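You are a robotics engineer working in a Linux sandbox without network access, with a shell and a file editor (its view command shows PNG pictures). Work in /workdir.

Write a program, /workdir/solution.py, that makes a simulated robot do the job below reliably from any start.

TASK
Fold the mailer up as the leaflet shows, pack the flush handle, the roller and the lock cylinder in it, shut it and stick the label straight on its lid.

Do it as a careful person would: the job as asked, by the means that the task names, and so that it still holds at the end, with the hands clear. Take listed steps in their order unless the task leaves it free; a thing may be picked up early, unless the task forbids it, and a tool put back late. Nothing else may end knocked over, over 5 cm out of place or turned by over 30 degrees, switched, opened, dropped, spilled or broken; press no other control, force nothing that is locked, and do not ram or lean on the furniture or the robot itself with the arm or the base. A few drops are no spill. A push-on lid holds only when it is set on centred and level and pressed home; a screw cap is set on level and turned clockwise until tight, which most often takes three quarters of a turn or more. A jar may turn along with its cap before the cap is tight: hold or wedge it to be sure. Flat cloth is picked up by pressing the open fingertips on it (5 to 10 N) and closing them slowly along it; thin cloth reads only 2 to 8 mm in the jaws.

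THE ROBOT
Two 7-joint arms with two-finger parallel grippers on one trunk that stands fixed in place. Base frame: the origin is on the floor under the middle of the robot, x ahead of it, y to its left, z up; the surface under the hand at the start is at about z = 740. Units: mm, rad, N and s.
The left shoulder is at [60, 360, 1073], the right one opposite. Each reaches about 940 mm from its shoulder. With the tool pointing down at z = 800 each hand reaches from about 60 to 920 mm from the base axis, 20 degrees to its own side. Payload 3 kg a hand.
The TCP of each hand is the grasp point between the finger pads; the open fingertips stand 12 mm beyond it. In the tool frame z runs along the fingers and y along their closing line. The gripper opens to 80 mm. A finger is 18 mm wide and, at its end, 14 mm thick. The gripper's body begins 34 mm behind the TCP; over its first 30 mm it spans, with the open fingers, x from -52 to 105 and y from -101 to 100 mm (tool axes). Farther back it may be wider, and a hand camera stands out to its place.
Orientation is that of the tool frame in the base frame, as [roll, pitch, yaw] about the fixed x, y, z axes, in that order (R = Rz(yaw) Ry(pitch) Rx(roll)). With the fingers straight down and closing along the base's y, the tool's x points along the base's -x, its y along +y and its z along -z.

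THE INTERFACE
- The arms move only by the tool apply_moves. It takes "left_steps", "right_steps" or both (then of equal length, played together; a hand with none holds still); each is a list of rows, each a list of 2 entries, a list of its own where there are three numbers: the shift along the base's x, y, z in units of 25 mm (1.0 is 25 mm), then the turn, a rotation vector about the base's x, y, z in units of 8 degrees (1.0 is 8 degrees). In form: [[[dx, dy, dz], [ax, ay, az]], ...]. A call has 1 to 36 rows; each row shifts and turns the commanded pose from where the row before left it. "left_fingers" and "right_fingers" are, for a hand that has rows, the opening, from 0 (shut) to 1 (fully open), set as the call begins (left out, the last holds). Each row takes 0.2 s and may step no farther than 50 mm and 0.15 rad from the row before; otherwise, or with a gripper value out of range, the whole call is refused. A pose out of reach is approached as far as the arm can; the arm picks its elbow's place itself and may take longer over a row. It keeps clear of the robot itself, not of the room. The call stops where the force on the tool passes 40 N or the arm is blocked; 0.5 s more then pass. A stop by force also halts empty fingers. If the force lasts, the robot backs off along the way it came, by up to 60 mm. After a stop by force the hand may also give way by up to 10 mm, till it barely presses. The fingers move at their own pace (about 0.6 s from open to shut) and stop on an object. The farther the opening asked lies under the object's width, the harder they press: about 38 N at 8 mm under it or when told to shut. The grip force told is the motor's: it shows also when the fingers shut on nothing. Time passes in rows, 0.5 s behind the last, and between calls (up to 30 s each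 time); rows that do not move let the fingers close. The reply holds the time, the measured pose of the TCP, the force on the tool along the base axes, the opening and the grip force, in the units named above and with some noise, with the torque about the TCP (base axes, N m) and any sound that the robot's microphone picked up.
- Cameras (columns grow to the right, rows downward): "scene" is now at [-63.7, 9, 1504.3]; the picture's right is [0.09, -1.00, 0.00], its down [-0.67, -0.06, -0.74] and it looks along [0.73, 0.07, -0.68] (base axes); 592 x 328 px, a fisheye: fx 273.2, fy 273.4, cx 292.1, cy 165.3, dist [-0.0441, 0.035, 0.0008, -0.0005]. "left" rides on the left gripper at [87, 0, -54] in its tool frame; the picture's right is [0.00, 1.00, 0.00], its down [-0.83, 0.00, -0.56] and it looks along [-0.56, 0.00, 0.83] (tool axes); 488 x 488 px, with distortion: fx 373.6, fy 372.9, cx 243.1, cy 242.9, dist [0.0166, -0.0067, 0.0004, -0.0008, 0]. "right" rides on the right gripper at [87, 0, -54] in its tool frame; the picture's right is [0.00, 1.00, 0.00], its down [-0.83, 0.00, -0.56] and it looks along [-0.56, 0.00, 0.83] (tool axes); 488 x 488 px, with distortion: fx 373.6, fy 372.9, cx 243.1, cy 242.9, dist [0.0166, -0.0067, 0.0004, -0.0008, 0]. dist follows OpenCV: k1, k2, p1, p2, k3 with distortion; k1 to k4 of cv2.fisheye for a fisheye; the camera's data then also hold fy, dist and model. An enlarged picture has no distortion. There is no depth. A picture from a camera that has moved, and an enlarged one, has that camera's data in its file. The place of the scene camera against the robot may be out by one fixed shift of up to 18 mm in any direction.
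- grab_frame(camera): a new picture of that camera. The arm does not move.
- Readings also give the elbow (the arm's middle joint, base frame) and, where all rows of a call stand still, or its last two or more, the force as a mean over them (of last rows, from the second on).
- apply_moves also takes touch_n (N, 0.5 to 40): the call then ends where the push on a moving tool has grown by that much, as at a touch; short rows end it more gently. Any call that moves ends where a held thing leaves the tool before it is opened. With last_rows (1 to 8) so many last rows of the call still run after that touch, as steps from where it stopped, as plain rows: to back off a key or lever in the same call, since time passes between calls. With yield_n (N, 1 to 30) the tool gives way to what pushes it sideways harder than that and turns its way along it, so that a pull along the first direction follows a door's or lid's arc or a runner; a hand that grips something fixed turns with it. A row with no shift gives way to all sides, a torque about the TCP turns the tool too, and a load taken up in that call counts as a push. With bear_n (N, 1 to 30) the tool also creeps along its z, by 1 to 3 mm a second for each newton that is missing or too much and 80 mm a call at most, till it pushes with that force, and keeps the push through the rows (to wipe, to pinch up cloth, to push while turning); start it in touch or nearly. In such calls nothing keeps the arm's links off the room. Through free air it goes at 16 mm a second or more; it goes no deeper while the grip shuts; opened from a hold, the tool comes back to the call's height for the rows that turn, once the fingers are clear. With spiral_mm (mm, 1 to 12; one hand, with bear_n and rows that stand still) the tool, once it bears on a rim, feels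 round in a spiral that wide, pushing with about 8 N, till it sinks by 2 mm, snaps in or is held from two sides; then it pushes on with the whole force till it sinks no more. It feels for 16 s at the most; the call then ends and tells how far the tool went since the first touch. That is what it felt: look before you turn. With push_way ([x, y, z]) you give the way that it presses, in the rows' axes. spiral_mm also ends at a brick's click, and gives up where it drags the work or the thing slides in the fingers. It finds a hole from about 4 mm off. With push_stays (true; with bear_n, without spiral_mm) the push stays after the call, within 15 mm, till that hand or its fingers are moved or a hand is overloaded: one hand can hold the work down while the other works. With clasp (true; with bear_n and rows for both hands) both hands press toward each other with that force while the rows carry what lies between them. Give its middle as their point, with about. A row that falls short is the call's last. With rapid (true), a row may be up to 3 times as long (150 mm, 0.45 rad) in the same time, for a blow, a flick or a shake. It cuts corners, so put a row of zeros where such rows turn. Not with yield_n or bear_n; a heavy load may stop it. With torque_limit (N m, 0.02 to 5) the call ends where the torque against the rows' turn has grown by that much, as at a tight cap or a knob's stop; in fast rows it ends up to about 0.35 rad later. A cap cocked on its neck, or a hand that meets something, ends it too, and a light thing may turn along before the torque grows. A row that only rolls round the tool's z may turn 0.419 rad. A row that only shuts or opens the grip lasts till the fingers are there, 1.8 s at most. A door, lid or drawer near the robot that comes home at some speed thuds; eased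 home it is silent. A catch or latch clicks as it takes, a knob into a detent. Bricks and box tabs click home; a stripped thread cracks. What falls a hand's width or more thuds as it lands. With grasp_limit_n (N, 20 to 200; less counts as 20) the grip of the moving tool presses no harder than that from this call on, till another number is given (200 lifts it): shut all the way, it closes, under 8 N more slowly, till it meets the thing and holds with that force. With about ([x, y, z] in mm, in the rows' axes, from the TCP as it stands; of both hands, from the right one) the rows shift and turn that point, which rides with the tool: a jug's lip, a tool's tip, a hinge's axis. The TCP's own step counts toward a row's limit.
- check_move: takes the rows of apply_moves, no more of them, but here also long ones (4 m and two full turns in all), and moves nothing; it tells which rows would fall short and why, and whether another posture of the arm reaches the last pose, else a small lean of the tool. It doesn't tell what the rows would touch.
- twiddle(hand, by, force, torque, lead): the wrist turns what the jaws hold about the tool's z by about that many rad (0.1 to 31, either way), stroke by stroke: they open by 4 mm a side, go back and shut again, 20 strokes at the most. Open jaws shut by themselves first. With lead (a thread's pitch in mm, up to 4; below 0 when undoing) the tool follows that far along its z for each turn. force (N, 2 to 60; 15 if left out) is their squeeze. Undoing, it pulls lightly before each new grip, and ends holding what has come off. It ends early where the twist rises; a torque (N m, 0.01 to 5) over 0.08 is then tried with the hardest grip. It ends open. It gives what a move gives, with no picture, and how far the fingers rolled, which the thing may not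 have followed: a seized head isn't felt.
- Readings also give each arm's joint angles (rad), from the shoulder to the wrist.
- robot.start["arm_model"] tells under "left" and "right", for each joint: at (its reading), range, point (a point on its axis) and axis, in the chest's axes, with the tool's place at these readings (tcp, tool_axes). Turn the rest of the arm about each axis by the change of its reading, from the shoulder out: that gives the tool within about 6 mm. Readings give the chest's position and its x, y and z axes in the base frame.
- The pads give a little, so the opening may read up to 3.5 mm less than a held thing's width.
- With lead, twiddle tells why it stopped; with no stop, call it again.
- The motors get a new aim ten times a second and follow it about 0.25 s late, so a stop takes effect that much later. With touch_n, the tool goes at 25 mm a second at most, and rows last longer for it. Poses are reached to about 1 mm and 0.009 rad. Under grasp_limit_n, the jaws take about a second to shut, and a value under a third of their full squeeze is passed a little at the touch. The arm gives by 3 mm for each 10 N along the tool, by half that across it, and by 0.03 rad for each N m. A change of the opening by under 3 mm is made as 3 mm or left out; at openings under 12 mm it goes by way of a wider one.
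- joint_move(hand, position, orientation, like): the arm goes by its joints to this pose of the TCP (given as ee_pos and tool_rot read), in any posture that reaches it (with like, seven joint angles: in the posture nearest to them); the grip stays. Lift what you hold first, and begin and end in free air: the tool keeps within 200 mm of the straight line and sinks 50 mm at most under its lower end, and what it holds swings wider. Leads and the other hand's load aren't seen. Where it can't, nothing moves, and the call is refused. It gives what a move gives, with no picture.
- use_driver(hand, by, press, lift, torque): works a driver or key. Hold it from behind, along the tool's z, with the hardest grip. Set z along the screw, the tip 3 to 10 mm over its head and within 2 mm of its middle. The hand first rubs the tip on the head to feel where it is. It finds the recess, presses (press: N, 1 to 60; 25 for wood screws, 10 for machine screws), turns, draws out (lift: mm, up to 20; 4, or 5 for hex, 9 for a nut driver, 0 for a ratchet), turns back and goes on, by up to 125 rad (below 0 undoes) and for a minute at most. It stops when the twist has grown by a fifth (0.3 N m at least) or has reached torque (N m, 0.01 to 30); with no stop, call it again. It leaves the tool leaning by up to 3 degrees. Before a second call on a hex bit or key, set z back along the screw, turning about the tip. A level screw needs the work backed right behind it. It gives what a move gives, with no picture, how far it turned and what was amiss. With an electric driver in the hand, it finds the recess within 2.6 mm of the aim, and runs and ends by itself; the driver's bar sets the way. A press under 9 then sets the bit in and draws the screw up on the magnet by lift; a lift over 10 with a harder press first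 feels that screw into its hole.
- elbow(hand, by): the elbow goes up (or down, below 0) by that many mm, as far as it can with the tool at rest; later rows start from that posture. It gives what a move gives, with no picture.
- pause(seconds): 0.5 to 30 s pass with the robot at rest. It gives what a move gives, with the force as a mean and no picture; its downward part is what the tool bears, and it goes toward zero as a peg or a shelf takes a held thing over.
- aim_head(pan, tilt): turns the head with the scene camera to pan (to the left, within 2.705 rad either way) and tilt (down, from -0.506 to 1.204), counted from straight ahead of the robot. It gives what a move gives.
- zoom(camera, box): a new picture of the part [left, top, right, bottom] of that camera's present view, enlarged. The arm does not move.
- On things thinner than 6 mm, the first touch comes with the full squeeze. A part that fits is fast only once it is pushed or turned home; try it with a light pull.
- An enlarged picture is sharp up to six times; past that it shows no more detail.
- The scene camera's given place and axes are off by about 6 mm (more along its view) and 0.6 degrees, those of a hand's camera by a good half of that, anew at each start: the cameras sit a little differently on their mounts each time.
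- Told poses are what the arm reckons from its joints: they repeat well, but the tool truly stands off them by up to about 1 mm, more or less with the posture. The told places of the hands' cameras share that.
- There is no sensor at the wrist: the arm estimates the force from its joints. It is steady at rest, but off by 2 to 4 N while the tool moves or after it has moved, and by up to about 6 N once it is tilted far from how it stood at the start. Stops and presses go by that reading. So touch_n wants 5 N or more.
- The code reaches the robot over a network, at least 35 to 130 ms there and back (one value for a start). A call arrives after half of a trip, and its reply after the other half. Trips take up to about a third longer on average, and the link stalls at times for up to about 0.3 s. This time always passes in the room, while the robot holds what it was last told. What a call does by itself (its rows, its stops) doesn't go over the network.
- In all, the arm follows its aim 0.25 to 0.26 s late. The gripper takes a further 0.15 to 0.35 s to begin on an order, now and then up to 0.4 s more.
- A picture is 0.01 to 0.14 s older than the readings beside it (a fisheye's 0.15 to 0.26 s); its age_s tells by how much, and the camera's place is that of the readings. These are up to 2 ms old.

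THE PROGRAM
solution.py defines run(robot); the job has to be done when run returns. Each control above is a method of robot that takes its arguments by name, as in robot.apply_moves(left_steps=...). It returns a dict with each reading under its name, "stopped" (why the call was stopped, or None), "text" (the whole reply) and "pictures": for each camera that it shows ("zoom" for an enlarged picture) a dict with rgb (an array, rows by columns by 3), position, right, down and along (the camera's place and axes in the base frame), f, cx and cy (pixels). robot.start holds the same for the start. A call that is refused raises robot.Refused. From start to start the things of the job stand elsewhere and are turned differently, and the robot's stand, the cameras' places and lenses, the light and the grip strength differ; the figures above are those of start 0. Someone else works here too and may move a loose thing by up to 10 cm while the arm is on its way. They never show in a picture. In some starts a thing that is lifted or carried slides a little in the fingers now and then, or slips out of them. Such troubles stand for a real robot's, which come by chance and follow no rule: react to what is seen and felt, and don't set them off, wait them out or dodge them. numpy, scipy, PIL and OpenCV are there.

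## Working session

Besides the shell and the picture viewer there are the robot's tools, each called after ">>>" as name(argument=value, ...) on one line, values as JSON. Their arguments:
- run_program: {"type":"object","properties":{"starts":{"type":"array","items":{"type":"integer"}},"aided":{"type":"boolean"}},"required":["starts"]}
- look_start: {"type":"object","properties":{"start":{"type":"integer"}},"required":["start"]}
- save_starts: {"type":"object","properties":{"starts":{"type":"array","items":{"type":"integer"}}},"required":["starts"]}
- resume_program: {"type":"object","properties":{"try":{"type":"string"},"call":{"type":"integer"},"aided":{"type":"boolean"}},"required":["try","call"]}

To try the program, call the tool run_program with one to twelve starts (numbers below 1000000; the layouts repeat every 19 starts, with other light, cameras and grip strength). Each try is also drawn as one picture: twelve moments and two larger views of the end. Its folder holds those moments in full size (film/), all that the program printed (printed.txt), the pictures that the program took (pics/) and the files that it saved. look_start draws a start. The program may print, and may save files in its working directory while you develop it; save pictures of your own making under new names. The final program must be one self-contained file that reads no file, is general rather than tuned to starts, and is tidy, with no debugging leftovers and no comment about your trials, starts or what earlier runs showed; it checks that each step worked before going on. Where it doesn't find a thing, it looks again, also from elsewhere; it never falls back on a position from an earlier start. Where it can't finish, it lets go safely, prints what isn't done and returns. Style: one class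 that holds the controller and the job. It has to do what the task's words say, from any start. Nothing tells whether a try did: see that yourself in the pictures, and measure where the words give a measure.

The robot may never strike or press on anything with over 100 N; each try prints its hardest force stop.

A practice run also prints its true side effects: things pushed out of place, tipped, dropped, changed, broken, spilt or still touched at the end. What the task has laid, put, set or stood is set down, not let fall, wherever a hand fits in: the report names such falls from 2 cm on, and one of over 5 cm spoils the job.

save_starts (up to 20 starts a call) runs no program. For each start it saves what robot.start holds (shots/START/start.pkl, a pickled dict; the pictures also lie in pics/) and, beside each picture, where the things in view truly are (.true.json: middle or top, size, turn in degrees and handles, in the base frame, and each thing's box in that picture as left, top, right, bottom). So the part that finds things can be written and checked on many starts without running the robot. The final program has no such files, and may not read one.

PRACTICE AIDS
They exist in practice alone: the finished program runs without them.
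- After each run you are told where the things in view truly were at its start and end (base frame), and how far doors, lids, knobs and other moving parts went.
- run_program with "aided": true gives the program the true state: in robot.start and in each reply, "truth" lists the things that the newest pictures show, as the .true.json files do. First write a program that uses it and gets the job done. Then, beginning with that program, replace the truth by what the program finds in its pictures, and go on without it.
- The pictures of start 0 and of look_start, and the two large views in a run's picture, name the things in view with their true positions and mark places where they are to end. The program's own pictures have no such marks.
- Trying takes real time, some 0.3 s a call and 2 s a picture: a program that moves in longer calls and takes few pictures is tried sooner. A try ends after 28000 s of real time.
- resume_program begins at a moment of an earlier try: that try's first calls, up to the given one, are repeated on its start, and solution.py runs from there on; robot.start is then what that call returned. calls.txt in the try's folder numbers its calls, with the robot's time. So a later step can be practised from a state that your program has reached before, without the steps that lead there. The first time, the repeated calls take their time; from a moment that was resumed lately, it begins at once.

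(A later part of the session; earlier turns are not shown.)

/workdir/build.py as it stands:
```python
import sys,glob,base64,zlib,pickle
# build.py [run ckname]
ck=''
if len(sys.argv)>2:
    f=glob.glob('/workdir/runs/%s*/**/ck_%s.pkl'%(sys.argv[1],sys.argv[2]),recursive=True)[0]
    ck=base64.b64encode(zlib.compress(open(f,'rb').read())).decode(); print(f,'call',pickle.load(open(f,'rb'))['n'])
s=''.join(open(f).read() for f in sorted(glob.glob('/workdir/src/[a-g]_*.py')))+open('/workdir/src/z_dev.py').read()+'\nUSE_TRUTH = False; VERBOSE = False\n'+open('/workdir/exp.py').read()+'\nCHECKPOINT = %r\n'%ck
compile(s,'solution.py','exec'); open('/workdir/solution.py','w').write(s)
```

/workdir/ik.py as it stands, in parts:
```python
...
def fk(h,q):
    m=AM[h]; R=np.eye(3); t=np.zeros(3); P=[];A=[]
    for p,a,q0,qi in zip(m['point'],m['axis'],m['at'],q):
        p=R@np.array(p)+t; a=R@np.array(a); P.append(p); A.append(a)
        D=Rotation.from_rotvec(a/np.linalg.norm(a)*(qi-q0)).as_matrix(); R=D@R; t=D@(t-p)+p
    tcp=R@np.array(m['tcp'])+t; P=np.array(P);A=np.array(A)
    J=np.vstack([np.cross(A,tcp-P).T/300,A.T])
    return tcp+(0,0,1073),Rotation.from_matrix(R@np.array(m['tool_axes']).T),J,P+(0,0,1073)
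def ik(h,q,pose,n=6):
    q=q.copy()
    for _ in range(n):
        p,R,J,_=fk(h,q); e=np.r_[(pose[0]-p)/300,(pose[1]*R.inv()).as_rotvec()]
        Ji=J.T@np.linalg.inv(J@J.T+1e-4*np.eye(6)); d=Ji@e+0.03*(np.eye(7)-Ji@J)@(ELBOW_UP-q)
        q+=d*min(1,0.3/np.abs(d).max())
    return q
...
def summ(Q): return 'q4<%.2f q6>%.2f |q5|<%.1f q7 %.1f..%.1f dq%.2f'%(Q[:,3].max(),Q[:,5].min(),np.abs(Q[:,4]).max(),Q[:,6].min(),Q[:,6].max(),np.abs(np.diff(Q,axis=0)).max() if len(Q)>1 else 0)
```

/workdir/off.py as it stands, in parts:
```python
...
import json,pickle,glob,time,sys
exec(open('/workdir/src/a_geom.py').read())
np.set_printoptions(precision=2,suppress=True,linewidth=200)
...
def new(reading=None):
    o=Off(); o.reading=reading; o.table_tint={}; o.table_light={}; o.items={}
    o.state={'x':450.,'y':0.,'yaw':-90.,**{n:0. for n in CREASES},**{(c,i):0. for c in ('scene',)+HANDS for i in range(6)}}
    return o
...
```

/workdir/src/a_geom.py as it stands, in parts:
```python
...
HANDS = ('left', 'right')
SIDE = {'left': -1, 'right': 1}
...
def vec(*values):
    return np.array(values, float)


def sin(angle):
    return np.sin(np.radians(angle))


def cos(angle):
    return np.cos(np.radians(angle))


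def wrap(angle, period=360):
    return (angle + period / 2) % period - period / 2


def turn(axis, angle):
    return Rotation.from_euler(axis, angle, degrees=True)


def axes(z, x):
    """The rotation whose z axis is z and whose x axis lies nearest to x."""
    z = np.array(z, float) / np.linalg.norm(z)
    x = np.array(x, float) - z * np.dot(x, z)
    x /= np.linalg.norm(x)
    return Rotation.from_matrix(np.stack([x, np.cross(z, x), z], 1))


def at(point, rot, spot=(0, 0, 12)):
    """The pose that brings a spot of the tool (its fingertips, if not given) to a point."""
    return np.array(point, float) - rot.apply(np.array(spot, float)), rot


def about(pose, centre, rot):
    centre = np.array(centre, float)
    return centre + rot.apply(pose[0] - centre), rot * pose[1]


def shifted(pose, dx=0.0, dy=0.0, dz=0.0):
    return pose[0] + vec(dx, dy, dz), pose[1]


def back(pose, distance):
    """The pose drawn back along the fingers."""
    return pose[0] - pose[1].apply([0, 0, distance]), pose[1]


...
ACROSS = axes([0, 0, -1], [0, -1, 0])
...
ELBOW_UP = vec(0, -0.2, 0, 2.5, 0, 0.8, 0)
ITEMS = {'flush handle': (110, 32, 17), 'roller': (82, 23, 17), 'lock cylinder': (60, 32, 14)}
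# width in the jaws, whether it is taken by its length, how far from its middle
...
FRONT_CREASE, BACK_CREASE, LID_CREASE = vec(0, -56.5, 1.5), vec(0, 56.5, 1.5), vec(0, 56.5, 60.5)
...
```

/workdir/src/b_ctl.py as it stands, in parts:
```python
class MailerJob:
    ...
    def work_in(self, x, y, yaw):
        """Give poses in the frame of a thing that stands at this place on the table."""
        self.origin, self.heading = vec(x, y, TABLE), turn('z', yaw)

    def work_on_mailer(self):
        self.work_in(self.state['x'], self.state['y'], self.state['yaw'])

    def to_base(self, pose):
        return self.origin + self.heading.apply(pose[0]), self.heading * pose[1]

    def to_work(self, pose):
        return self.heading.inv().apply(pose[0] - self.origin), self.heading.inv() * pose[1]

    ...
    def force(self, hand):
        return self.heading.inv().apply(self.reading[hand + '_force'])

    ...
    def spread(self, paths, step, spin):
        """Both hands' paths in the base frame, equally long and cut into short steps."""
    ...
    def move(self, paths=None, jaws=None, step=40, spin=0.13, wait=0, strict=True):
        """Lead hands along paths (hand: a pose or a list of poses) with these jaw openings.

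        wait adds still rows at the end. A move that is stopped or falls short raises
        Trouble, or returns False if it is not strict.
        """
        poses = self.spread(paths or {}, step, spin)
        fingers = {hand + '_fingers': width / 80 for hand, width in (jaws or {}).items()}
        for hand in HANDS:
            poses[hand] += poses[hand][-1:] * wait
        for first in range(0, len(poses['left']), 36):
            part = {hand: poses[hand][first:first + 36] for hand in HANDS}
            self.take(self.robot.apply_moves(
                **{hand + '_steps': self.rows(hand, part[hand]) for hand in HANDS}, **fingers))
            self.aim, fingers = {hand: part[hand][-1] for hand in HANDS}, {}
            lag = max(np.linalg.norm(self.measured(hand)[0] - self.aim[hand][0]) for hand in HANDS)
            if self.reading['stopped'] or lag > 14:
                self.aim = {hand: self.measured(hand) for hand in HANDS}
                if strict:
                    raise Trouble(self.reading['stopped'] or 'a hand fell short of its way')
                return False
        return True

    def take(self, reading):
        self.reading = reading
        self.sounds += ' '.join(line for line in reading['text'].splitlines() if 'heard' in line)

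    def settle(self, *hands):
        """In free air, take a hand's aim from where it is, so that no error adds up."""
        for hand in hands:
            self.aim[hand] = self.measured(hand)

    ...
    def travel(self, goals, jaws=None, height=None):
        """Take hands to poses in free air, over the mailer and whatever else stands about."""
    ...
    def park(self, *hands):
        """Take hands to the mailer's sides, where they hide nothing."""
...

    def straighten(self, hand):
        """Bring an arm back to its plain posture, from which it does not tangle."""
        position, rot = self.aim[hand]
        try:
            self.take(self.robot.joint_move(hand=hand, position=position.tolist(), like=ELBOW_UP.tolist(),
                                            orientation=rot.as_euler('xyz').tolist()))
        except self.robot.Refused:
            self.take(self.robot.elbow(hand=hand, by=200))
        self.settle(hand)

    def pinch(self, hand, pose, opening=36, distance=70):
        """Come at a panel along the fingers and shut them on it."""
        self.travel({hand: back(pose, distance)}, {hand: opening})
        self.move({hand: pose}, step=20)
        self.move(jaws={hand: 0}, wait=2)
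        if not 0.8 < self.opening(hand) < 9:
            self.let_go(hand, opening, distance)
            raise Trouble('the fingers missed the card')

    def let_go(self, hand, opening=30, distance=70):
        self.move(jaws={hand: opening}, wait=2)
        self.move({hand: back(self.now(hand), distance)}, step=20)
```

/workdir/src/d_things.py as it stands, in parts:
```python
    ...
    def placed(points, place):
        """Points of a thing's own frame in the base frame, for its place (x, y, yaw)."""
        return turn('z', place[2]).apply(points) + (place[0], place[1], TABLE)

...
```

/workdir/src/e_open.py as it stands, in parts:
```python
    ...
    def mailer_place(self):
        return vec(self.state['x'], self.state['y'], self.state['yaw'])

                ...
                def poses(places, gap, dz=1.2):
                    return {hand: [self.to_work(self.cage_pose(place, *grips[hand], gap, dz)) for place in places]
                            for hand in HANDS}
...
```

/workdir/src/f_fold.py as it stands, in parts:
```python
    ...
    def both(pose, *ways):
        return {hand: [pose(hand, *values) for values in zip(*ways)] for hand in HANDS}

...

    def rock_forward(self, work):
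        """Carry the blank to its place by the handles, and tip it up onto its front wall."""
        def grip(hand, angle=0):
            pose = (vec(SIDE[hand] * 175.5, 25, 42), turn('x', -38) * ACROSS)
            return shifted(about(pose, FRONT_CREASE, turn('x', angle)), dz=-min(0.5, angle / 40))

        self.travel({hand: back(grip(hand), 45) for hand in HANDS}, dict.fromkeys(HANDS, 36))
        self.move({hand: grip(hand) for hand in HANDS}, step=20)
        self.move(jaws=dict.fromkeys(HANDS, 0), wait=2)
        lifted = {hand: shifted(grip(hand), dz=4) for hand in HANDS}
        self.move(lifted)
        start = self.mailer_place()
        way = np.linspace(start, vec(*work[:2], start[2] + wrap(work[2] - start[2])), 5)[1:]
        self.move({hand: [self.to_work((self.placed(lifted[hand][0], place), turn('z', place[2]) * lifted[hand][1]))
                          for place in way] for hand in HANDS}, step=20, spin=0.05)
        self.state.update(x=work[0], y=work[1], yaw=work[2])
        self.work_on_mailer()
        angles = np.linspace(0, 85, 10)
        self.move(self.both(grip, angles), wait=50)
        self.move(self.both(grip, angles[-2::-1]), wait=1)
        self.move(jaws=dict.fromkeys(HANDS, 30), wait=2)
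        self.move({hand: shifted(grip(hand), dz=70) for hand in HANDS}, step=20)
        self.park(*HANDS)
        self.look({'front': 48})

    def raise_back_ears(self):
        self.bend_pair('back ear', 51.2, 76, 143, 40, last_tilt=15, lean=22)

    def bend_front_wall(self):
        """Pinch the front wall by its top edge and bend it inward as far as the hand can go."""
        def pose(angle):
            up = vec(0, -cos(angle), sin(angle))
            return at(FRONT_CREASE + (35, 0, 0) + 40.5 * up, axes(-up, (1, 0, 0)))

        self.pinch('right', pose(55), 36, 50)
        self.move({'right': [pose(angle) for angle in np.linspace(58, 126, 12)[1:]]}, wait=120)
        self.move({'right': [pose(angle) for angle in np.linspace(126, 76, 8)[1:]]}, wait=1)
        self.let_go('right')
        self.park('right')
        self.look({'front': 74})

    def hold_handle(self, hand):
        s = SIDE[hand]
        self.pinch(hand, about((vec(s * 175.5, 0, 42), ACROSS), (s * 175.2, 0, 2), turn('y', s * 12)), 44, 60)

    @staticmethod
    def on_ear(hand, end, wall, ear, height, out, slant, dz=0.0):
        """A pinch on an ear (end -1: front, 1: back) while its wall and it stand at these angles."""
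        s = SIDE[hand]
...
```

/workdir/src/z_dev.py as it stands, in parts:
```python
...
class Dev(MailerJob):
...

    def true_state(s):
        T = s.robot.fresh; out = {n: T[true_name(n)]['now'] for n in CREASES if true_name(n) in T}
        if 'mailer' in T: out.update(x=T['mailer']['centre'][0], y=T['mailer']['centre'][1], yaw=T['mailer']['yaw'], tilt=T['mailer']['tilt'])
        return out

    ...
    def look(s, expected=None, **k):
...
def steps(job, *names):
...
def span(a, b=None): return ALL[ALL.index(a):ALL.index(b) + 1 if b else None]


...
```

```bash
cd /workdir && cat >> ik.py <<'E'
def swivel_q(h,pose,sw):
    """posture for a pose with the elbow swung outward by sw degrees from straight up"""
    q=ik(h,ELBOW_UP.copy(),pose,60)
    for _ in range(200):
        p,R,J,P=fk(h,q); e=sw-swivel(h,q)
        if abs(e)<1: break
        n=np.linalg.svd(J)[2][-1]; d=swivel(h,q+0.01*n)-swivel(h,q)
        q=q+n*np.clip(0.01*e/d,-0.08,0.08); q=ik0(h,q,pose,2)
    return q
def swivel(h,q):
    P=fk(h,q)[3]; a=P[5]-P[0]; a/=np.linalg.norm(a); u=vec(0,0,1)-a*a[2]; u/=np.linalg.norm(u); o=np.cross(u,a)*-SIDE[h]; e=P[3]-P[0]
    return np.degrees(np.arctan2(e@o,e@u))
def ik0(h,q,pose,n=3):
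    q=q.copy()
    for _ in range(n):
        p,R,J,_=fk(h,q); e=np.r_[(pose[0]-p)/300,(pose[1]*R.inv()).as_rotvec()]
        d=J.T@np.linalg.solve(J@J.T+1e-4*np.eye(6),e); q+=d*min(1,0.3/np.abs(d).max())
    return q
def follow0(h,place,poses,sw):
    o=new(); o.work_in(*place); s=o.to_base(poses[0]); o.aim={k:s for k in HANDS}; q=swivel_q(h,s,sw); Q=[q]
    for p in o.spread({h:list(poses)},30,0.13)[h]: q=ik0(h,q,p,3); Q.append(q)
    return np.array(Q)
E
cat > t.py <<'E'
exec(open('/workdir/ik.py').read())
for lean,slide,top in ((38,0,85),(52,0,85),(52,90,85)):
 for x0 in (410,470):
  for sw in (30,50):
    def grip(hand, angle=0):
        pose = (vec(SIDE[hand] * 175.5, 25, 42), turn('x', -lean) * ACROSS)
        return shifted(about(pose, FRONT_CREASE, turn('x', angle)), dy=slide * np.interp(angle, (0, 20, 70), (0, 0, 1)))
    QQ=[follow0(h,(x0,-44,-90),[grip(h,a) for a in np.linspace(0,top,10)],sw) for h in HANDS]
    print(lean,slide,x0,sw,' | '.join(summ(Q)+' sw%d'%swivel(h,Q[-1]) for h,Q in zip(HANDS,QQ)),QQ[1][0],fk('right',QQ[1][-1])[3][3].round())
E
python3 t.py
```

```text
38 0 410 30 q4<2.87 q6>0.18 |q5|<2.1 q7 0.6..2.8 dq0.32 sw1 | q4<3.02 q6>0.08 |q5|<2.4 q7 0.6..3.1 dq0.51 sw-4 [-0.59  0.72  0.84  2.23 -0.38  1.12  0.58] [  92. -300. 1392.]
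38 0 410 50 q4<2.89 q6>0.35 |q5|<2.1 q7 0.9..2.8 dq0.21 sw8 | q4<3.09 q6>0.37 |q5|<2.4 q7 0.8..2.7 dq0.22 sw21 [-0.85  1.01  1.09  2.19 -0.7   1.28  0.81] [ 168. -434. 1372.]
38 0 470 30 q4<2.75 q6>0.20 |q5|<2.2 q7 0.6..2.8 dq0.30 sw3 | q4<2.89 q6>0.11 |q5|<2.5 q7 0.5..2.9 dq0.41 sw1 [-0.49  0.8   0.76  2.01 -0.37  1.23  0.53] [ 145. -323. 1386.]
38 0 470 50 q4<2.78 q6>0.43 |q5|<2.2 q7 0.8..2.7 dq0.19 sw15 | q4<2.94 q6>0.40 |q5|<2.5 q7 0.7..2.6 dq0.22 sw22 [-0.74  1.06  1.05  1.98 -0.67  1.37  0.75] [ 189. -438. 1363.]
52 0 410 30 q4<2.82 q6>0.17 |q5|<2.0 q7 0.6..2.6 dq0.38 sw1 | q4<3.19 q6>-0.68 |q5|<0.3 q7 0.3..0.9 dq0.25 sw-28 [-0.47  0.82  0.73  2.04 -0.25  1.38  0.51] [  74. -160. 1331.]
52 0 410 50 q4<2.83 q6>0.26 |q5|<2.0 q7 0.8..2.6 dq0.26 sw3 | q4<3.00 q6>0.20 |q5|<2.3 q7 0.7..2.5 dq0.33 sw16 [-0.73  1.08  1.01  2.01 -0.53  1.5   0.74] [ 148. -422. 1381.]
52 0 470 30 q4<2.69 q6>0.18 |q5|<2.0 q7 0.5..2.5 dq0.34 sw2 | q4<2.80 q6>0.09 |q5|<2.4 q7 0.5..2.7 dq0.47 sw1 [-0.38  0.91  0.67  1.79 -0.25  1.51  0.47] [ 156. -335. 1384.]
52 0 470 50 q4<2.71 q6>0.35 |q5|<2.0 q7 0.8..2.4 dq0.22 sw11 | q4<2.83 q6>0.30 |q5|<2.3 q7 0.7..2.4 dq0.26 sw14 [-0.62  1.14  0.97  1.77 -0.52  1.61  0.68] [ 174. -406. 1375.]
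52 90 410 30 q4<2.63 q6>0.19 |q5|<2.0 q7 0.6..2.5 dq0.32 sw2 | q4<2.76 q6>0.11 |q5|<2.4 q7 0.5..2.6 dq0.44 sw3 [-0.47  0.82  0.73  2.04 -0.25  1.38  0.51] [ 176. -343. 1378.]
52 90 410 50 q4<2.65 q6>0.36 |q5|<2.0 q7 0.8..2.4 dq0.21 sw12 | q4<2.77 q6>0.35 |q5|<2.3 q7 0.7..2.3 dq0.22 sw18 [-0.73  1.08  1.01  2.01 -0.53  1.5   0.74] [ 194. -431. 1362.]
52 90 470 30 q4<2.48 q6>0.18 |q5|<2.0 q7 0.5..2.4 dq0.32 sw2 | q4<2.59 q6>0.10 |q5|<2.3 q7 0.5..2.5 dq0.42 sw4 [-0.38  0.91  0.67  1.79 -0.25  1.51  0.47] [ 209. -347. 1363.]
52 90 470 50 q4<2.51 q6>0.43 |q5|<2.0 q7 0.8..2.2 dq0.20 sw17 | q4<2.61 q6>0.40 |q5|<2.2 q7 0.7..2.2 dq0.21 sw22 [-0.62  1.14  0.97  1.77 -0.52  1.61  0.68] [ 223. -448. 1342.]
```

```bash
cd /workdir && python3 - <<'E'
s=open('src/b_ctl.py').read()
a=s.index("    def straighten(");b=s.index("    def pinch(")
s=s[:a]+'''    def straighten(self, hand, posture=ELBOW_UP):
        """In free air, give an arm a posture from which it does not tangle."""
        position, rot = self.aim[hand]
        try:
            self.take(self.robot.joint_move(hand=hand, position=position.tolist(), like=posture.tolist(),
                                            orientation=rot.as_euler('xyz').tolist()))
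        except self.robot.Refused:
            pass
        self.settle(hand)

'''+s[b:]
open('src/b_ctl.py','w').write(s)
s=open('src/a_geom.py').read()
s=s.replace("ITEMS = {","ELBOW_OUT = vec(-1.3, 1.1, 1.5, 2.4, -1.0, 1.3, 0.8)\nITEMS = {",1)
open('src/a_geom.py','w').write(s)
s=open('src/z_dev.py').read()
a=s.index("    def straighten(");b=s.index("    def true_state(")
s=s[:a]+'''    def q(s, tag): print('  q', tag, ' | '.join('%s el%s F%d' % (np.round(s.reading[h + '_joint angles'], 1), np.round(s.reading[h + '_elbow']).astype(int), np.linalg.norm(s.force(h))) for h in HANDS), 't%.1f' % s.reading['time'])

'''+s[b:]
open('src/z_dev.py','w').write(s)
E
cat > exp.py <<'E'
USE_TRUTH = True
def script(j):
    q = j.q
    for lean, x0, slide in ((45, 410, 90), (38, 470, 30)):
        print('variant', lean, x0, slide)
        j.park(*HANDS); q('park')
        for h in HANDS: j.straighten(h, ELBOW_OUT)
        q('out')
        j.work_in(x0, -44, -90)
        def grip(hand, angle=0):
            pose = (vec(SIDE[hand] * 175.5, 25, 42), turn('x', -lean) * ACROSS)
            return shifted(about(pose, FRONT_CREASE, turn('x', angle)), dy=slide * np.interp(angle, (0, 20, 70), (0, 0, 1)), dz=70)
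        j.travel({h: grip(h) for h in HANDS}); q('grip')
        for a in (0, 30, 60, 85, 85, 45, 0):
            j.move({h: grip(h, a) for h in HANDS}, spin=0.06, strict=False, wait=10); q(a)
    j.park(*HANDS); q('park')
    j.straighten('right', ELBOW_OUT)
    j.work_in(410, -44, -90)
    def pose(angle):
        up = vec(0, -cos(angle), sin(angle))
        return shifted(at(FRONT_CREASE + (-35, 0, 0) + 40.5 * up, axes(-up, (1, 0, 0))), dz=40)
    j.travel({'right': back(pose(55), 50)}); q('front')
    for a in (55, 75, 100, 126, 76): j.move({'right': pose(a)}, spin=0.06); q(a)
E
python3 build.py 077 rock_forward
```

```text
/workdir/runs/077_start8/ck_rock_forward.pkl call 129
```

>>> resume_program(try="077_start8", call=129, aided=true)

```text
start 8: the program ran to its end; ended at 306 s after 34 calls; force stops 0; side effects: none; picture: runs/080_start8/film.png
truly, at the start (base frame, mm): mailer middle [393.0, -132.0, 741.0], turned -101.0 degrees; flush handle middle [630.0, 128.0, 748.0], turned -118.0 degrees; mailer inside top [397.0, -133.0, 743.0], turned -101.0 degrees; roller middle [360.0, 135.0, 748.0], turned 61.0 degrees; lock cylinder middle [544.0, 58.0, 747.0], turned -77.0 degrees; label middle [609.0, -498.0, 815.0], turned -80.0 degrees; mailer right lid wing middle [538.0, -282.0, 741.0], turned to 0.0 degrees (shut 90.0, open 0.0); mailer right back ear middle [451.0, -276.0, 741.0], turned to 0.0 degrees (shut 90.0, open 0.0); mailer left lid wing middle [585.0, -50.0, 741.0], turned to 0.0 degrees (shut 90.0, open 0.0); label feeder middle [646.0, -491.0, 777.0], turned -80.0 degrees; mailer right wall top middle [360.0, -300.0, 741.0], turned to 0.0 degrees (shut 90.0, open 0.0); mailer right outer wall middle [366.0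, -267.0, 741.0], turned to 0.0 degrees (shut 90.0, open 0.0); mailer right inner wall middle [353.0, -331.0, 741.0], turned to 0.0 degrees (shut 90.0, open 0.0); mailer lid middle [560.0, -166.0, 741.0], turned to -0.0 degrees (shut 90.0, open 0.0); mailer left back ear middle [502.0, -22.0, 741.0], turned to 0.0 degrees (shut 90.0, open 0.0); mailer back wall middle [478.0, -149.0, 741.0], turned to -0.0 degrees (shut 90.0, open 0.0)
truly, at the end (base frame, mm): mailer middle [452.0, -65.0, 742.0], turned -91.0 degrees; flush handle middle [675.0, 185.0, 748.0], turned -180.0 degrees; mailer inside top [456.0, -65.0, 743.0], turned -91.0 degrees; roller middle [314.0, 152.0, 748.0], turned -90.0 degrees; lock cylinder middle [557.0, 240.0, 747.0], turned 0.0 degrees; mailer front wall middle [366.0, -64.0, 742.0], turned to 0.0 degrees (shut 90.0, open 0.0); mailer left front ear middle [369.0, 66.0, 742.0], turned to 0.2 degrees (shut 90.0, open 0.0); mailer left outer wall middle [454.0, 73.0, 742.0], turned to 0.1 degrees (shut 90.0, open 0.0); mailer left inner wall middle [454.0, 104.0, 771.0], turned to 92.1 degrees (shut 90.0, open 0.0); mailer left wall top middle [454.0, 106.0, 742.0], turned to 8.3 degrees (shut 90.0, open 0.0); mailer right front ear middle [365.0, -194.0, 742.0], turned to 0.2 degrees (shut 90.0, open 0.0); mailer back wall middle [538.0, -66.0, 741.0], turned to 0.0 degrees (shut 90.0, open 0.0); mailer left back ear middle [538.0, 63.0, 742.0], turned to 0.1 degrees (shut 90.0, open 0.0); mailer right outer wall middle [449.0, -203.0, 742.0], turned to 0.0 degrees (shut 90.0, open 0.0); folded blue work t-shirt middle [508.0, 480.0, 769.0], turned -89.0 degrees; mailer right inner wall middle [449.0, -239.0, 771.0], turned to 82.2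 degrees (shut 90.0, open 0.0)
truly, parts that move: mailer right lid wing turns from 90 (shut) to 0 (open) degrees: 0 at the start, 0 to 0 on the way, 0 at the end; mailer right back ear turns from 90 (shut) to 0 (open) degrees: 0 at the start, 0 to 0.2 on the way, 0.2 at the end; mailer left lid wing turns from 90 (shut) to 0 (open) degrees: 0 at the start, 0 to 0 on the way, 0 at the end; mailer right wall top turns from 90 (shut) to 0 (open) degrees: 0 at the start, 0 to 7.7 on the way, 7.7 at the end; mailer right outer wall turns from 90 (shut) to 0 (open) degrees: 0 at the start, 0 to 0 on the way, 0 at the end; mailer right inner wall turns from 90 (shut) to 0 (open) degrees: 0 at the start, 0 to 82.2 on the way, 82.2 at the end; mailer lid turns from 90 (shut) to 0 (open) degrees: -0 at the start, -0 to -0 on the way, -0 at the end; mailer left back ear turns from 90 (shut) to 0 (open) degrees: 0 at the start, 0 to 0.1 on the way, 0.1 at the end
[-1.2  1.3  1.6  2.4 -1.2  1.4  1.1] el[ 241 -617 1161] F0 t254.9
  q 60 [-1.1  1.   1.6  2.6 -1.7  1.1  1.6] el[ 251  562 1245] F1 | [-1.5  1.2  1.6  2.8 -1.8  1.2  1.4] el[ 177 -644 1185] F1 t259.3
  [150] ! right hand out of reach, approached as far as the arm can: row 6 (row 6: the arm would meet the robot's body; short by 4.0 mm and 0.052 rad)
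  [150] lag l p[-176.  -51.  158.] e[-0.2  8.9  1.3] F[ 1. -1.  1.] o20.1 | r p[175. -48. 159.] e[-0.2 11.7  2.4] F[1. 1. 1.] o23.7
  q 85 [-1.1  0.9  1.6  2.8 -2.   1.1  2. ] el[ 240  547 1271] F1 | [-1.7  0.4  1.9  2.8 -2.1  0.5  2.1] el[ 123 -475 1372] F1 t262.3
  [151] lag l p[-176.  -51.  158.] e[-0.3  8.8  1.3] F[ 2. -1.  1.] o20.1 | r p[175. -48. 159.] e[-0.4 11.6  2.5] F[1. 0. 1.] o23.7
  q 85 [-1.1  0.9  1.6  2.8 -2.   1.1  2. ] el[ 240  547 1271] F2 | [-1.7  0.4  1.9  2.8 -2.1  0.5  2.1] el[ 123 -474 1372] F1 t265.0
  [152] lag l p[-176.   -5.  158.] e[-0.1  7.8  0.4] F[ 1. -0. -0.] o20.1 | r p[175.  -1. 160.] e[-0.3 11.9  2.2] F[ 0. -1. -2.] o23.7
  q 45 [-1.   1.1  1.6  2.4 -1.3  1.2  1.3] el[ 279  556 1216] F0 | [-1.3  0.6  1.6  2.5 -0.8  0.8  0.9] el[ 187 -507 1336] F1 t270.0
  [153] lag l p[-176.   33.  112.] e[-0.2  8.4  0.4] F[ 0.  0. -0.] o20.1 | r p[176.  36. 113.] e[ 0.1 11.4  1.4] F[-0.  1.  0.] o23.7
  q 0 [-0.7  1.3  1.3  1.8 -0.7  1.7  1. ] el[ 356  487 1129] F0 | [-0.7  1.   1.1  1.8 -0.5  1.6  0.7] el[ 325 -483 1218] F0 t275.3
  [154] lag l p[-401.   29.  231.] e[-0.1  8.3  0.6] F[ 0.  0. -0.] o20.1 | r p[399.  46. 232.] e[-0.1 11.3  2.4] F[-1.  0.  0.] o23.7
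  q park [ 0.  -0.2  0.   2.5  0.   0.9  0. ] el[  93  356 1398] F1 | [-0.2 -0.1 -0.1  2.4 -0.1  1.  -0.2] el[ 111 -374 1395] F2 t286.0
  q front [ 0.  -0.2  0.   2.5  0.   0.9  0. ] el[  93  356 1398] F0 | [-1.3 -0.1  2.3  2.7 -1.4  0.5  0.8] el[  95 -268 1384] F0 t295.4
  q 55 [ 0.  -0.2  0.   2.5  0.   0.9  0. ] el[  93  356 1398] F0 | [-1.4 -0.3  2.3  2.6 -1.5  0.3  0.9] el[  89 -203 1358] F0 t296.4
  q 75 [ 0.  -0.2  0.   2.5  0.   0.9  0. ] el[  93  356 1398] F0 | [-1.8 -0.2  2.7  2.6 -0.6  0.2 -0.1] el[ 128 -233 1366] F0 t298.1
  q 100 [ 0.  -0.2  0.   2.5  0.   0.9  0. ] el[  93  356 1398] F0 | [-2.  -0.3  2.8  2.4  0.4  0.6 -1.1] el[ 146 -223 1357] F0 t300.2
  q 126 [ 0.  -0.2  0.   2.5  0.   0.9  0. ] el[  93  356 1398] F1 | [-2.  -0.5  2.6  2.1  0.7  1.2 -1.3] el[ 183 -168 1307] F1 t302.4
  q 76 [ 0.  -0.2  0.   2.5  0.   0.9  0. ] el[  93  356 1398] F2 | [-1.1 -0.4  2.2  2.6  0.5  0.2 -0.9] el[  51 -185 1348] F0 t306.0
```

```bash
cd /workdir && head -24 runs/080_start8/printed.txt | cut -c1-200
```

```text
variant 45 410 90
  q park [-0.6 -0.3  0.7  2.6  0.3  0.8 -0.1] el[  66  303 1395] F1 | [-0.1 -0.2 -0.2  2.6 -0.1  0.8 -0.2] el[  79 -375 1399] F2 t185.6
  q out [-1.6  1.3  1.8  2.5 -1.2  1.5  0.9] el[ 125  658 1191] F0 | [-1.8  1.4  1.8  2.4 -1.3  1.6  0.6] el[  53 -678 1149] F2 t194.6
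  q grip [-0.8  1.3  1.4  2.  -0.7  1.6  1.1] el[ 338  523 1128] F1 | [-1.   1.4  1.4  2.1 -0.8  1.7  1. ] el[ 296 -581 1119] F1 t197.2
  q 0 [-0.8  1.3  1.4  2.  -0.7  1.6  1.1] el[ 338  522 1128] F0 | [-1.   1.4  1.4  2.1 -0.8  1.7  1. ] el[ 296 -581 1120] F1 t199.9
  q 30 [-1.   1.2  1.5  2.4 -1.1  1.3  1.3] el[ 289  561 1189] F1 | [-1.3  1.3  1.6  2.5 -1.1  1.5  1.2] el[ 231 -624 1162] F1 t204.3
  q 60 [-1.1  1.   1.6  2.6 -1.5  1.1  1.6] el[ 251  568 1237] F2 | [-1.4  1.2  1.7  2.7 -1.6  1.2  1.4] el[ 179 -643 1185] F0 t208.7
  [137] ! right hand out of reach, approached as far as the arm can: row 8 (row 8: the arm would meet the robot's body; short by 3.0 mm and 0.052 rad)
  q 85 [-1.1  0.9  1.7  2.8 -2.   1.1  2. ] el[ 237  546 1274] F2 | [-1.8  0.4  2.   2.9 -2.   0.5  2.1] el[ 115 -456 1380] F0 t212.0
  q 85 [-1.1  0.9  1.7  2.8 -2.   1.1  2. ] el[ 238  546 1274] F1 | [-1.8  0.4  2.   2.9 -2.   0.5  2.1] el[ 115 -456 1380] F1 t214.8
  q 45 [-1.1  1.1  1.6  2.5 -1.3  1.2  1.4] el[ 267  565 1219] F1 | [-1.4  0.5  1.7  2.6 -0.7  0.8  0.9] el[ 159 -490 1356] F1 t219.7
  q 0 [-0.8  1.3  1.3  2.  -0.7  1.6  1.1] el[ 337  522 1135] F0 | [-0.8  0.8  1.1  2.1 -0.4  1.5  0.7] el[ 299 -490 1254] F1 t225.1
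variant 38 470 30
  q park [-0.  -0.2  0.1  2.6  0.   0.8  0. ] el[  68  353 1399] F1 | [-0.1 -0.2 -0.1  2.5 -0.   0.8 -0.2] el[  90 -373 1398] F1 t235.9
  q out [-1.6  1.2  1.8  2.5 -1.2  1.4  0.9] el[ 124  657 1191] F0 | [-1.8  1.4  1.8  2.4 -1.2  1.6  0.6] el[  67 -676 1156] F1 t245.3
  q grip [-0.7  1.3  1.4  1.9 -0.8  1.6  1. ] el[ 348  503 1131] F2 | [-0.9  1.4  1.4  2.  -0.9  1.7  1. ] el[ 310 -565 1120] F1 t247.8
  q 0 [-0.7  1.3  1.4  1.9 -0.8  1.6  1. ] el[ 347  504 1131] F1 | [-0.9  1.4  1.4  2.  -0.9  1.7  1. ] el[ 311 -564 1121] F1 t250.6
  q 30 [-1.   1.2  1.5  2.3 -1.2  1.3  1.3] el[ 295  552 1194] F1 | [-1.2  1.3  1.6  2.4 -1.2  1.4  1.1] el[ 241 -617 1161] F0 t254.9
  q 60 [-1.1  1.   1.6  2.6 -1.7  1.1  1.6] el[ 251  562 1245] F1 | [-1.5  1.2  1.6  2.8 -1.8  1.2  1.4] el[ 177 -644 1185] F1 t259.3
  [150] ! right hand out of reach, approached as far as the arm can: row 6 (row 6: the arm would meet the robot's body; short by 4.0 mm and 0.052 rad)
  [150] lag l p[-176.  -51.  158.] e[-0.2  8.9  1.3] F[ 1. -1.  1.] o20.1 | r p[175. -48. 159.] e[-0.2 11.7  2.4] F[1. 1. 1.] o23.7
  q 85 [-1.1  0.9  1.6  2.8 -2.   1.1  2. ] el[ 240  547 1271] F1 | [-1.7  0.4  1.9  2.8 -2.1  0.5  2.1] el[ 123 -475 1372] F1 t262.3
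  [151] lag l p[-176.  -51.  158.] e[-0.3  8.8  1.3] F[ 2. -1.  1.] o20.1 | r p[175. -48. 159.] e[-0.4 11.6  2.5] F[1. 0. 1.] o23.7
  q 85 [-1.1  0.9  1.6  2.8 -2.   1.1  2. ] el[ 240  547 1271] F2 | [-1.7  0.4  1.9  2.8 -2.1  0.5  2.1] el[ 123 -474 1372] F1 t265.0
```

View /workdir/runs/080_start8/film.png

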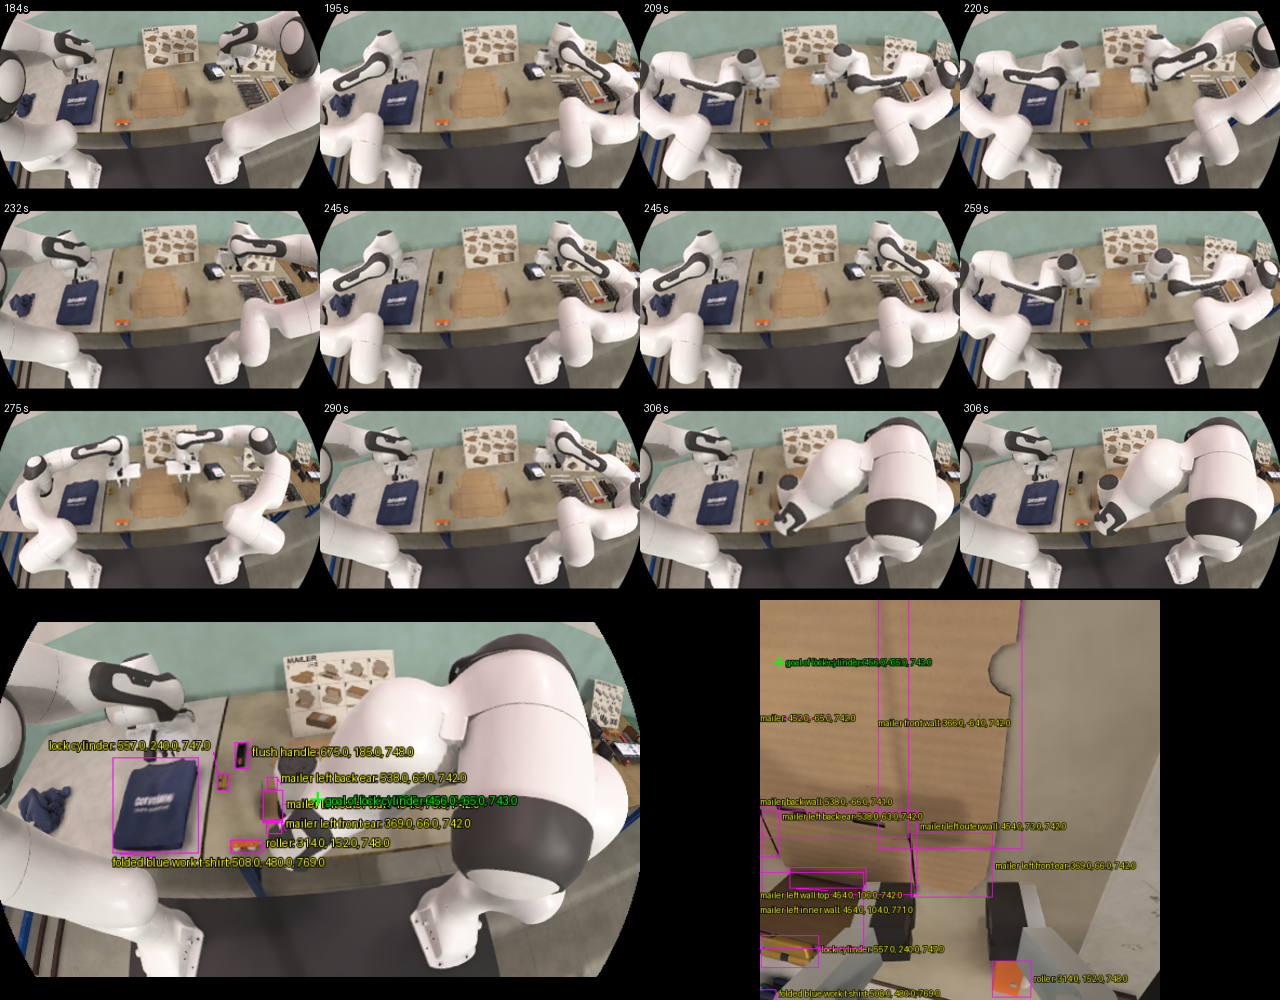

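```bash
cd /workdir
python3 - <<'E'
s=open('src/b_ctl.py').read()
s=s.replace('''            if self.reading['stopped'] or lag > 14:''','''            if self.reading['stopped'] or lag > 14 or 'out of reach' in self.reading['text']:''')
open('src/b_ctl.py','w').write(s)
s=open('src/f_fold.py').read()
a=s.index("    def rock_forward(");b=s.index("    def raise_back_ears")
s=s[:a]+'''    def rock_forward(self, work):
        """Carry the blank to its place by the handles, and tip it up onto its front wall.

        As it rises it is slid away from the trunk, which would cramp the wrists.
        """
        def grip(hand, angle=0):
            pose = about((vec(SIDE[hand] * 175.5, 25, 42), turn('x', -52) * ACROSS), FRONT_CREASE, turn('x', angle))
            share = np.interp(angle, (20, 70), (0, 1))
            return shifted(pose, share * np.clip(work[1], -40, 40), share * max(510 - work[0], 0), -min(0.5, angle / 40))

        for hand in HANDS:
            self.straighten(hand, ELBOW_OUT)
        self.travel({hand: back(grip(hand), 45) for hand in HANDS}, dict.fromkeys(HANDS, 36))
        self.move({hand: grip(hand) for hand in HANDS}, step=20)
        self.move(jaws=dict.fromkeys(HANDS, 0), wait=2)
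        lifted = {hand: shifted(grip(hand), dz=4) for hand in HANDS}
        self.move(lifted)
        start = self.mailer_place()
        way = np.linspace(start, vec(*work[:2], start[2] + wrap(work[2] - start[2])), 5)[1:]
        self.move({hand: [self.to_work((self.placed(lifted[hand][0], place), turn('z', place[2]) * lifted[hand][1]))
                          for place in way] for hand in HANDS}, step=20, spin=0.05)
        self.state.update(x=work[0], y=work[1], yaw=work[2])
        self.work_on_mailer()
        angles = np.linspace(0, 85, 18)
        self.move(self.both(grip, angles), step=15, wait=50)
        self.move(self.both(grip, angles[-2::-1]), step=15, wait=1)
        self.move(jaws=dict.fromkeys(HANDS, 30), wait=2)
        self.move({hand: shifted(grip(hand), dz=70) for hand in HANDS}, step=20)
        self.park(*HANDS)
        self.look({'front': 48})

'''+s[b:]
a=s.index("    def bend_front_wall(");b=s.index("    def hold_handle")
s=s[:a]+'''    def bend_front_wall(self):
        """Pinch the front wall by its top edge and bend it inward as far as the hand can go.

        The hand leans toward the trunk at first, which the arm from the far side does best.
        """
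        hand = 'left' if self.state['y'] < 0 else 'right'
        x = -SIDE[hand] * np.clip(100 - abs(self.state['y']), 30, 70)

        def pose(angle):
            up = vec(0, -cos(angle), sin(angle))
            return at(FRONT_CREASE + (x, 0, 0) + 40.5 * up, axes(-up, (SIDE[hand], 0, 0)))

        self.pinch(hand, pose(55), 36, 30)
        self.move({hand: [pose(angle) for angle in np.linspace(58, 126, 12)[1:]]}, wait=120)
        self.move({hand: [pose(angle) for angle in np.linspace(126, 76, 8)[1:]]}, wait=1)
        self.let_go(hand, 30, 40)
        self.park(hand)
        self.look({'front': 74})

'''+s[b:]
open('src/f_fold.py','w').write(s)
E
cat > exp.py <<'E'
USE_TRUTH = True
def script(j):
    j.work = vec(412, -44, -90)
    pin = j.pinch
    def pinch(h, *a, **k): pin(h, *a, **k); j.q(h)
    j.pinch = pinch
    steps(j, *span('rock_forward'))
E
python3 build.py 077 rock_forward
```

```text
/workdir/runs/077_start8/ck_rock_forward.pkl call 129
```

>>> resume_program(try="077_start8", call=129, aided=true)

```text
start 8: the program ran to its end; ended at 661 s after 176 calls; force stops 0; side effects: sp box front is still touched; picture: runs/081_start8/film.png
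truly, at the start (base frame, mm): mailer middle [393.0, -132.0, 741.0], turned -101.0 degrees; flush handle middle [630.0, 128.0, 748.0], turned -118.0 degrees; mailer inside top [397.0, -133.0, 743.0], turned -101.0 degrees; roller middle [360.0, 135.0, 748.0], turned 61.0 degrees; lock cylinder middle [544.0, 58.0, 747.0], turned -77.0 degrees; label middle [609.0, -498.0, 815.0], turned -80.0 degrees; mailer right lid wing middle [538.0, -282.0, 741.0], turned to 0.0 degrees (shut 90.0, open 0.0); mailer right back ear middle [451.0, -276.0, 741.0], turned to 0.0 degrees (shut 90.0, open 0.0); mailer left lid wing middle [585.0, -50.0, 741.0], turned to 0.0 degrees (shut 90.0, open 0.0); label feeder middle [646.0, -491.0, 777.0], turned -80.0 degrees; mailer right wall top middle [360.0, -300.0, 741.0], turned to 0.0 degrees (shut 90.0, open 0.0); mailer right outer wall middle [366.0, -267.0, 741.0], turned to 0.0 degrees (shut 90.0, open 0.0); mailer right inner wall middle [353.0, -331.0, 741.0], turned to 0.0 degrees (shut 90.0, open 0.0); mailer lid middle [560.0, -166.0, 741.0], turned to -0.0 degrees (shut 90.0, open 0.0); mailer left back ear middle [502.0, -22.0, 741.0], turned to 0.0 degrees (shut 90.0, open 0.0); mailer back wall middle [478.0, -149.0, 741.0], turned to -0.0 degrees (shut 90.0, open 0.0)
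truly, at the end (base frame, mm): mailer middle [404.0, -51.0, 742.0], turned -91.0 degrees; flush handle middle [675.0, 185.0, 748.0], turned -180.0 degrees; mailer inside top [408.0, -51.0, 743.0], turned -91.0 degrees; roller middle [308.0, 158.0, 748.0], turned -97.0 degrees; lock cylinder middle [557.0, 240.0, 747.0], turned 0.0 degrees; label middle [609.0, -498.0, 815.0], turned -80.0 degrees; mailer right wall top middle [402.0, -156.0, 801.0], turned to 86.0 degrees (shut 90.0, open 0.0); mailer front wall middle [348.0, -49.0, 771.0], turned to 90.1 degrees (shut 90.0, open 0.0); mailer right outer wall middle [401.0, -159.0, 771.0], turned to 89.5 degrees (shut 90.0, open 0.0); mailer back wall middle [461.0, -52.0, 771.0], turned to 89.3 degrees (shut 90.0, open 0.0); mailer lid middle [463.0, -52.0, 855.0], turned to -1.1 degrees (shut 90.0, open 0.0); mailer left front ear middle [375.0, 55.0, 770.0], turned to 89.5 degrees (shut 90.0, open 0.0); mailer left inner wall middle [407.0, 51.0, 772.0], turned to 91.7 degrees (shut 90.0, open 0.0); mailer left wall top middle [407.0, 54.0, 801.0], turned to 87.6 degrees (shut 90.0, open 0.0); mailer left outer wall middle [407.0, 58.0, 771.0], turned to 89.5 degrees (shut 90.0, open 0.0); mailer tuck flap middle [466.0, -52.0, 936.0], turned to 0.0 degrees (shut 90.0, open 0.0)
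truly, parts that move: mailer right lid wing turns from 90 (shut) to 0 (open) degrees: 0 at the start, 0 to 1.3 on the way, 1.1 at the end; mailer right back ear turns from 90 (shut) to 0 (open) degrees: 0 at the start, 0 to 146.6 on the way, 89.5 at the end; mailer left lid wing turns from 90 (shut) to 0 (open) degrees: 0 at the start, -5.1 to 0.4 on the way, -1.2 at the end; mailer right wall top turns from 90 (shut) to 0 (open) degrees: 0 at the start, 0 to 87.1 on the way, 86 at the end; mailer right outer wall turns from 90 (shut) to 0 (open) degrees: 0 at the start, -6.6 to 90.4 on the way, 89.5 at the end; mailer right inner wall turns from 90 (shut) to 0 (open) degrees: 0 at the start, 0 to 131.5 on the way, 93.3 at the end; mailer lid turns from 90 (shut) to 0 (open) degrees: -0 at the start, -1.6 to 0.4 on the way, -1.1 at the end; mailer left back ear turns from 90 (shut) to 0 (open) degrees: 0 at the start, 0 to 144.7 on the way, 89.5 at the end
=362
  q left [ 0.2  0.3  0.4  2.6  0.7  0.1 -0.1] el[ 223  288 1346] F1 | [-0.1 -0.2 -0.1  2.6 -0.   0.8 -0.2] el[  75 -370 1399] F1 t367.9
  q right [ 0.2  0.3  0.4  2.6  0.7  0.1 -0.1] el[ 223  288 1346] F1 | [ 0.5  0.2  0.1  2.7  2.6  0.3 -3.6] el[ 184 -287 1366] F1 t375.0
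  [203] look moved[-1.  2.  0.] err[-0.7 -1.  -0. ]  front=84(+0) Linner=73(+13)
  q right [ 0.2  0.3  0.4  2.6  0.7  0.1 -0.1] el[ 224  288 1346] F0 | [-1.1 -0.7  2.1  2.8  1.6  0.5  1. ] el[  23 -125 1297] F2 t426.7
  [217] look moved[0.7 1.  0. ] err[-0.9 -1.7  0. ]  
  q right [-0.  -0.2  0.1  2.6  0.   0.8  0. ] el[  68  356 1399] F1 | [ 0.3  0.3  0.2  2.7  1.   0.2 -0.6] el[ 211 -305 1357] F1 t464.7
  q left [-1.5 -0.4  2.5  2.7  1.1  0.2  1.5] el[  90  164 1332] F0 | [ 0.3  0.3  0.2  2.7  1.   0.2 -0.6] el[ 211 -305 1357] F0 t472.4
  [232] look moved[-1. -2.  0.] err[-0.4 -1.3  0.4]  Rfe=80(+0) Rinner=71(+14)
fold_sides @232 t=500
  q left [0.2 0.8 0.3 1.7 0.2 1.3 0.3] el[ 331  271 1233] F3 | [ 0.3  0.3  0.2  2.7  1.   0.2 -0.6] el[ 211 -305 1357] F1 t507.0
  [242] look moved[ 0.4  1.3 -0.4] err[-0.9 -0.4  0.4]  back=24(+0)
  q left [0.3 0.9 0.2 1.6 0.2 1.6 0.4] el[ 338  264 1215] F2 | [ 0.3  0.3  0.2  2.7  1.   0.2 -0.6] el[ 211 -305 1357] F1 t531.2
  [258] STOP stopped in row 3 (right hand): the held thing left the tool; the comma l p[-120.   17.   36.] e[1.1 0.6 4.3] F[ 1. -0.  1.] o2.7 | r p[99. -7. 40.] e[ 4.1  1.1 -2.9] F[-2.  1.  1.] o23.1
  [261] STOP stopped in row 6 (right hand): the held thing left the tool; the comma l p[-120.   17.   36.] e[ 0.1 -0.2  0.3] F[3. 0. 1.] o2.7 | r p[105.  -8.  31.] e[ 1.2  0.3 -4.7] F[-1.  1.  2.] o12.6
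  [265] heard: click, click
  [272] look moved[-1.1 -0.6 -2.4] err[-0.7 -0.3  0.7]  Lbe=70(+5) Rbe=90(+0) Rtop=86(+4)
  q right [ 0.5 -0.3 -0.5  2.6 -0.2  0.8  0.2] el[  70  398 1397] F1 | [ 1.3  0.3 -0.6  2.7  1.9  0.5 -2.6] el[ 140 -224 1359] F0 t597.0
  q left [ 0.9  0.3 -0.2  2.6  1.2  0.2 -0.4] el[ 188  233 1345] F1 | [ 1.3  0.3 -0.6  2.7  1.9  0.5 -2.6] el[ 140 -223 1359] F3 t603.3
  [299] heard: click, click
  [301] lag l p[-103.   -8.   87.] e[ 0.2 -1.2 -9.1] F[ 0. -0. -0.] o24.3 | r p[ 67. -58.  50.] e[-1.  -0.1 -0.3] F[-0. -1. -1.] o3.0
  [302] lag l p[-161.   -9.  141.] e[-0.6 -1.3 -9.2] F[ 1. -0.  1.] o24.3 | r p[ 67. -58.  50.] e[-1.3 -0.3 -0.4] F[-0. -1.  0.] o3.0
  [305] look moved[-1.3  0.3  0.3] err[-0.4 -0.7 -0.3]  front=90(-1) back=89(+1) Lfe=90(+0) Linner=92(-2) Rfe=90(+0) Router=90(+1) Rinner=93(-3)
end @305 t=661
```

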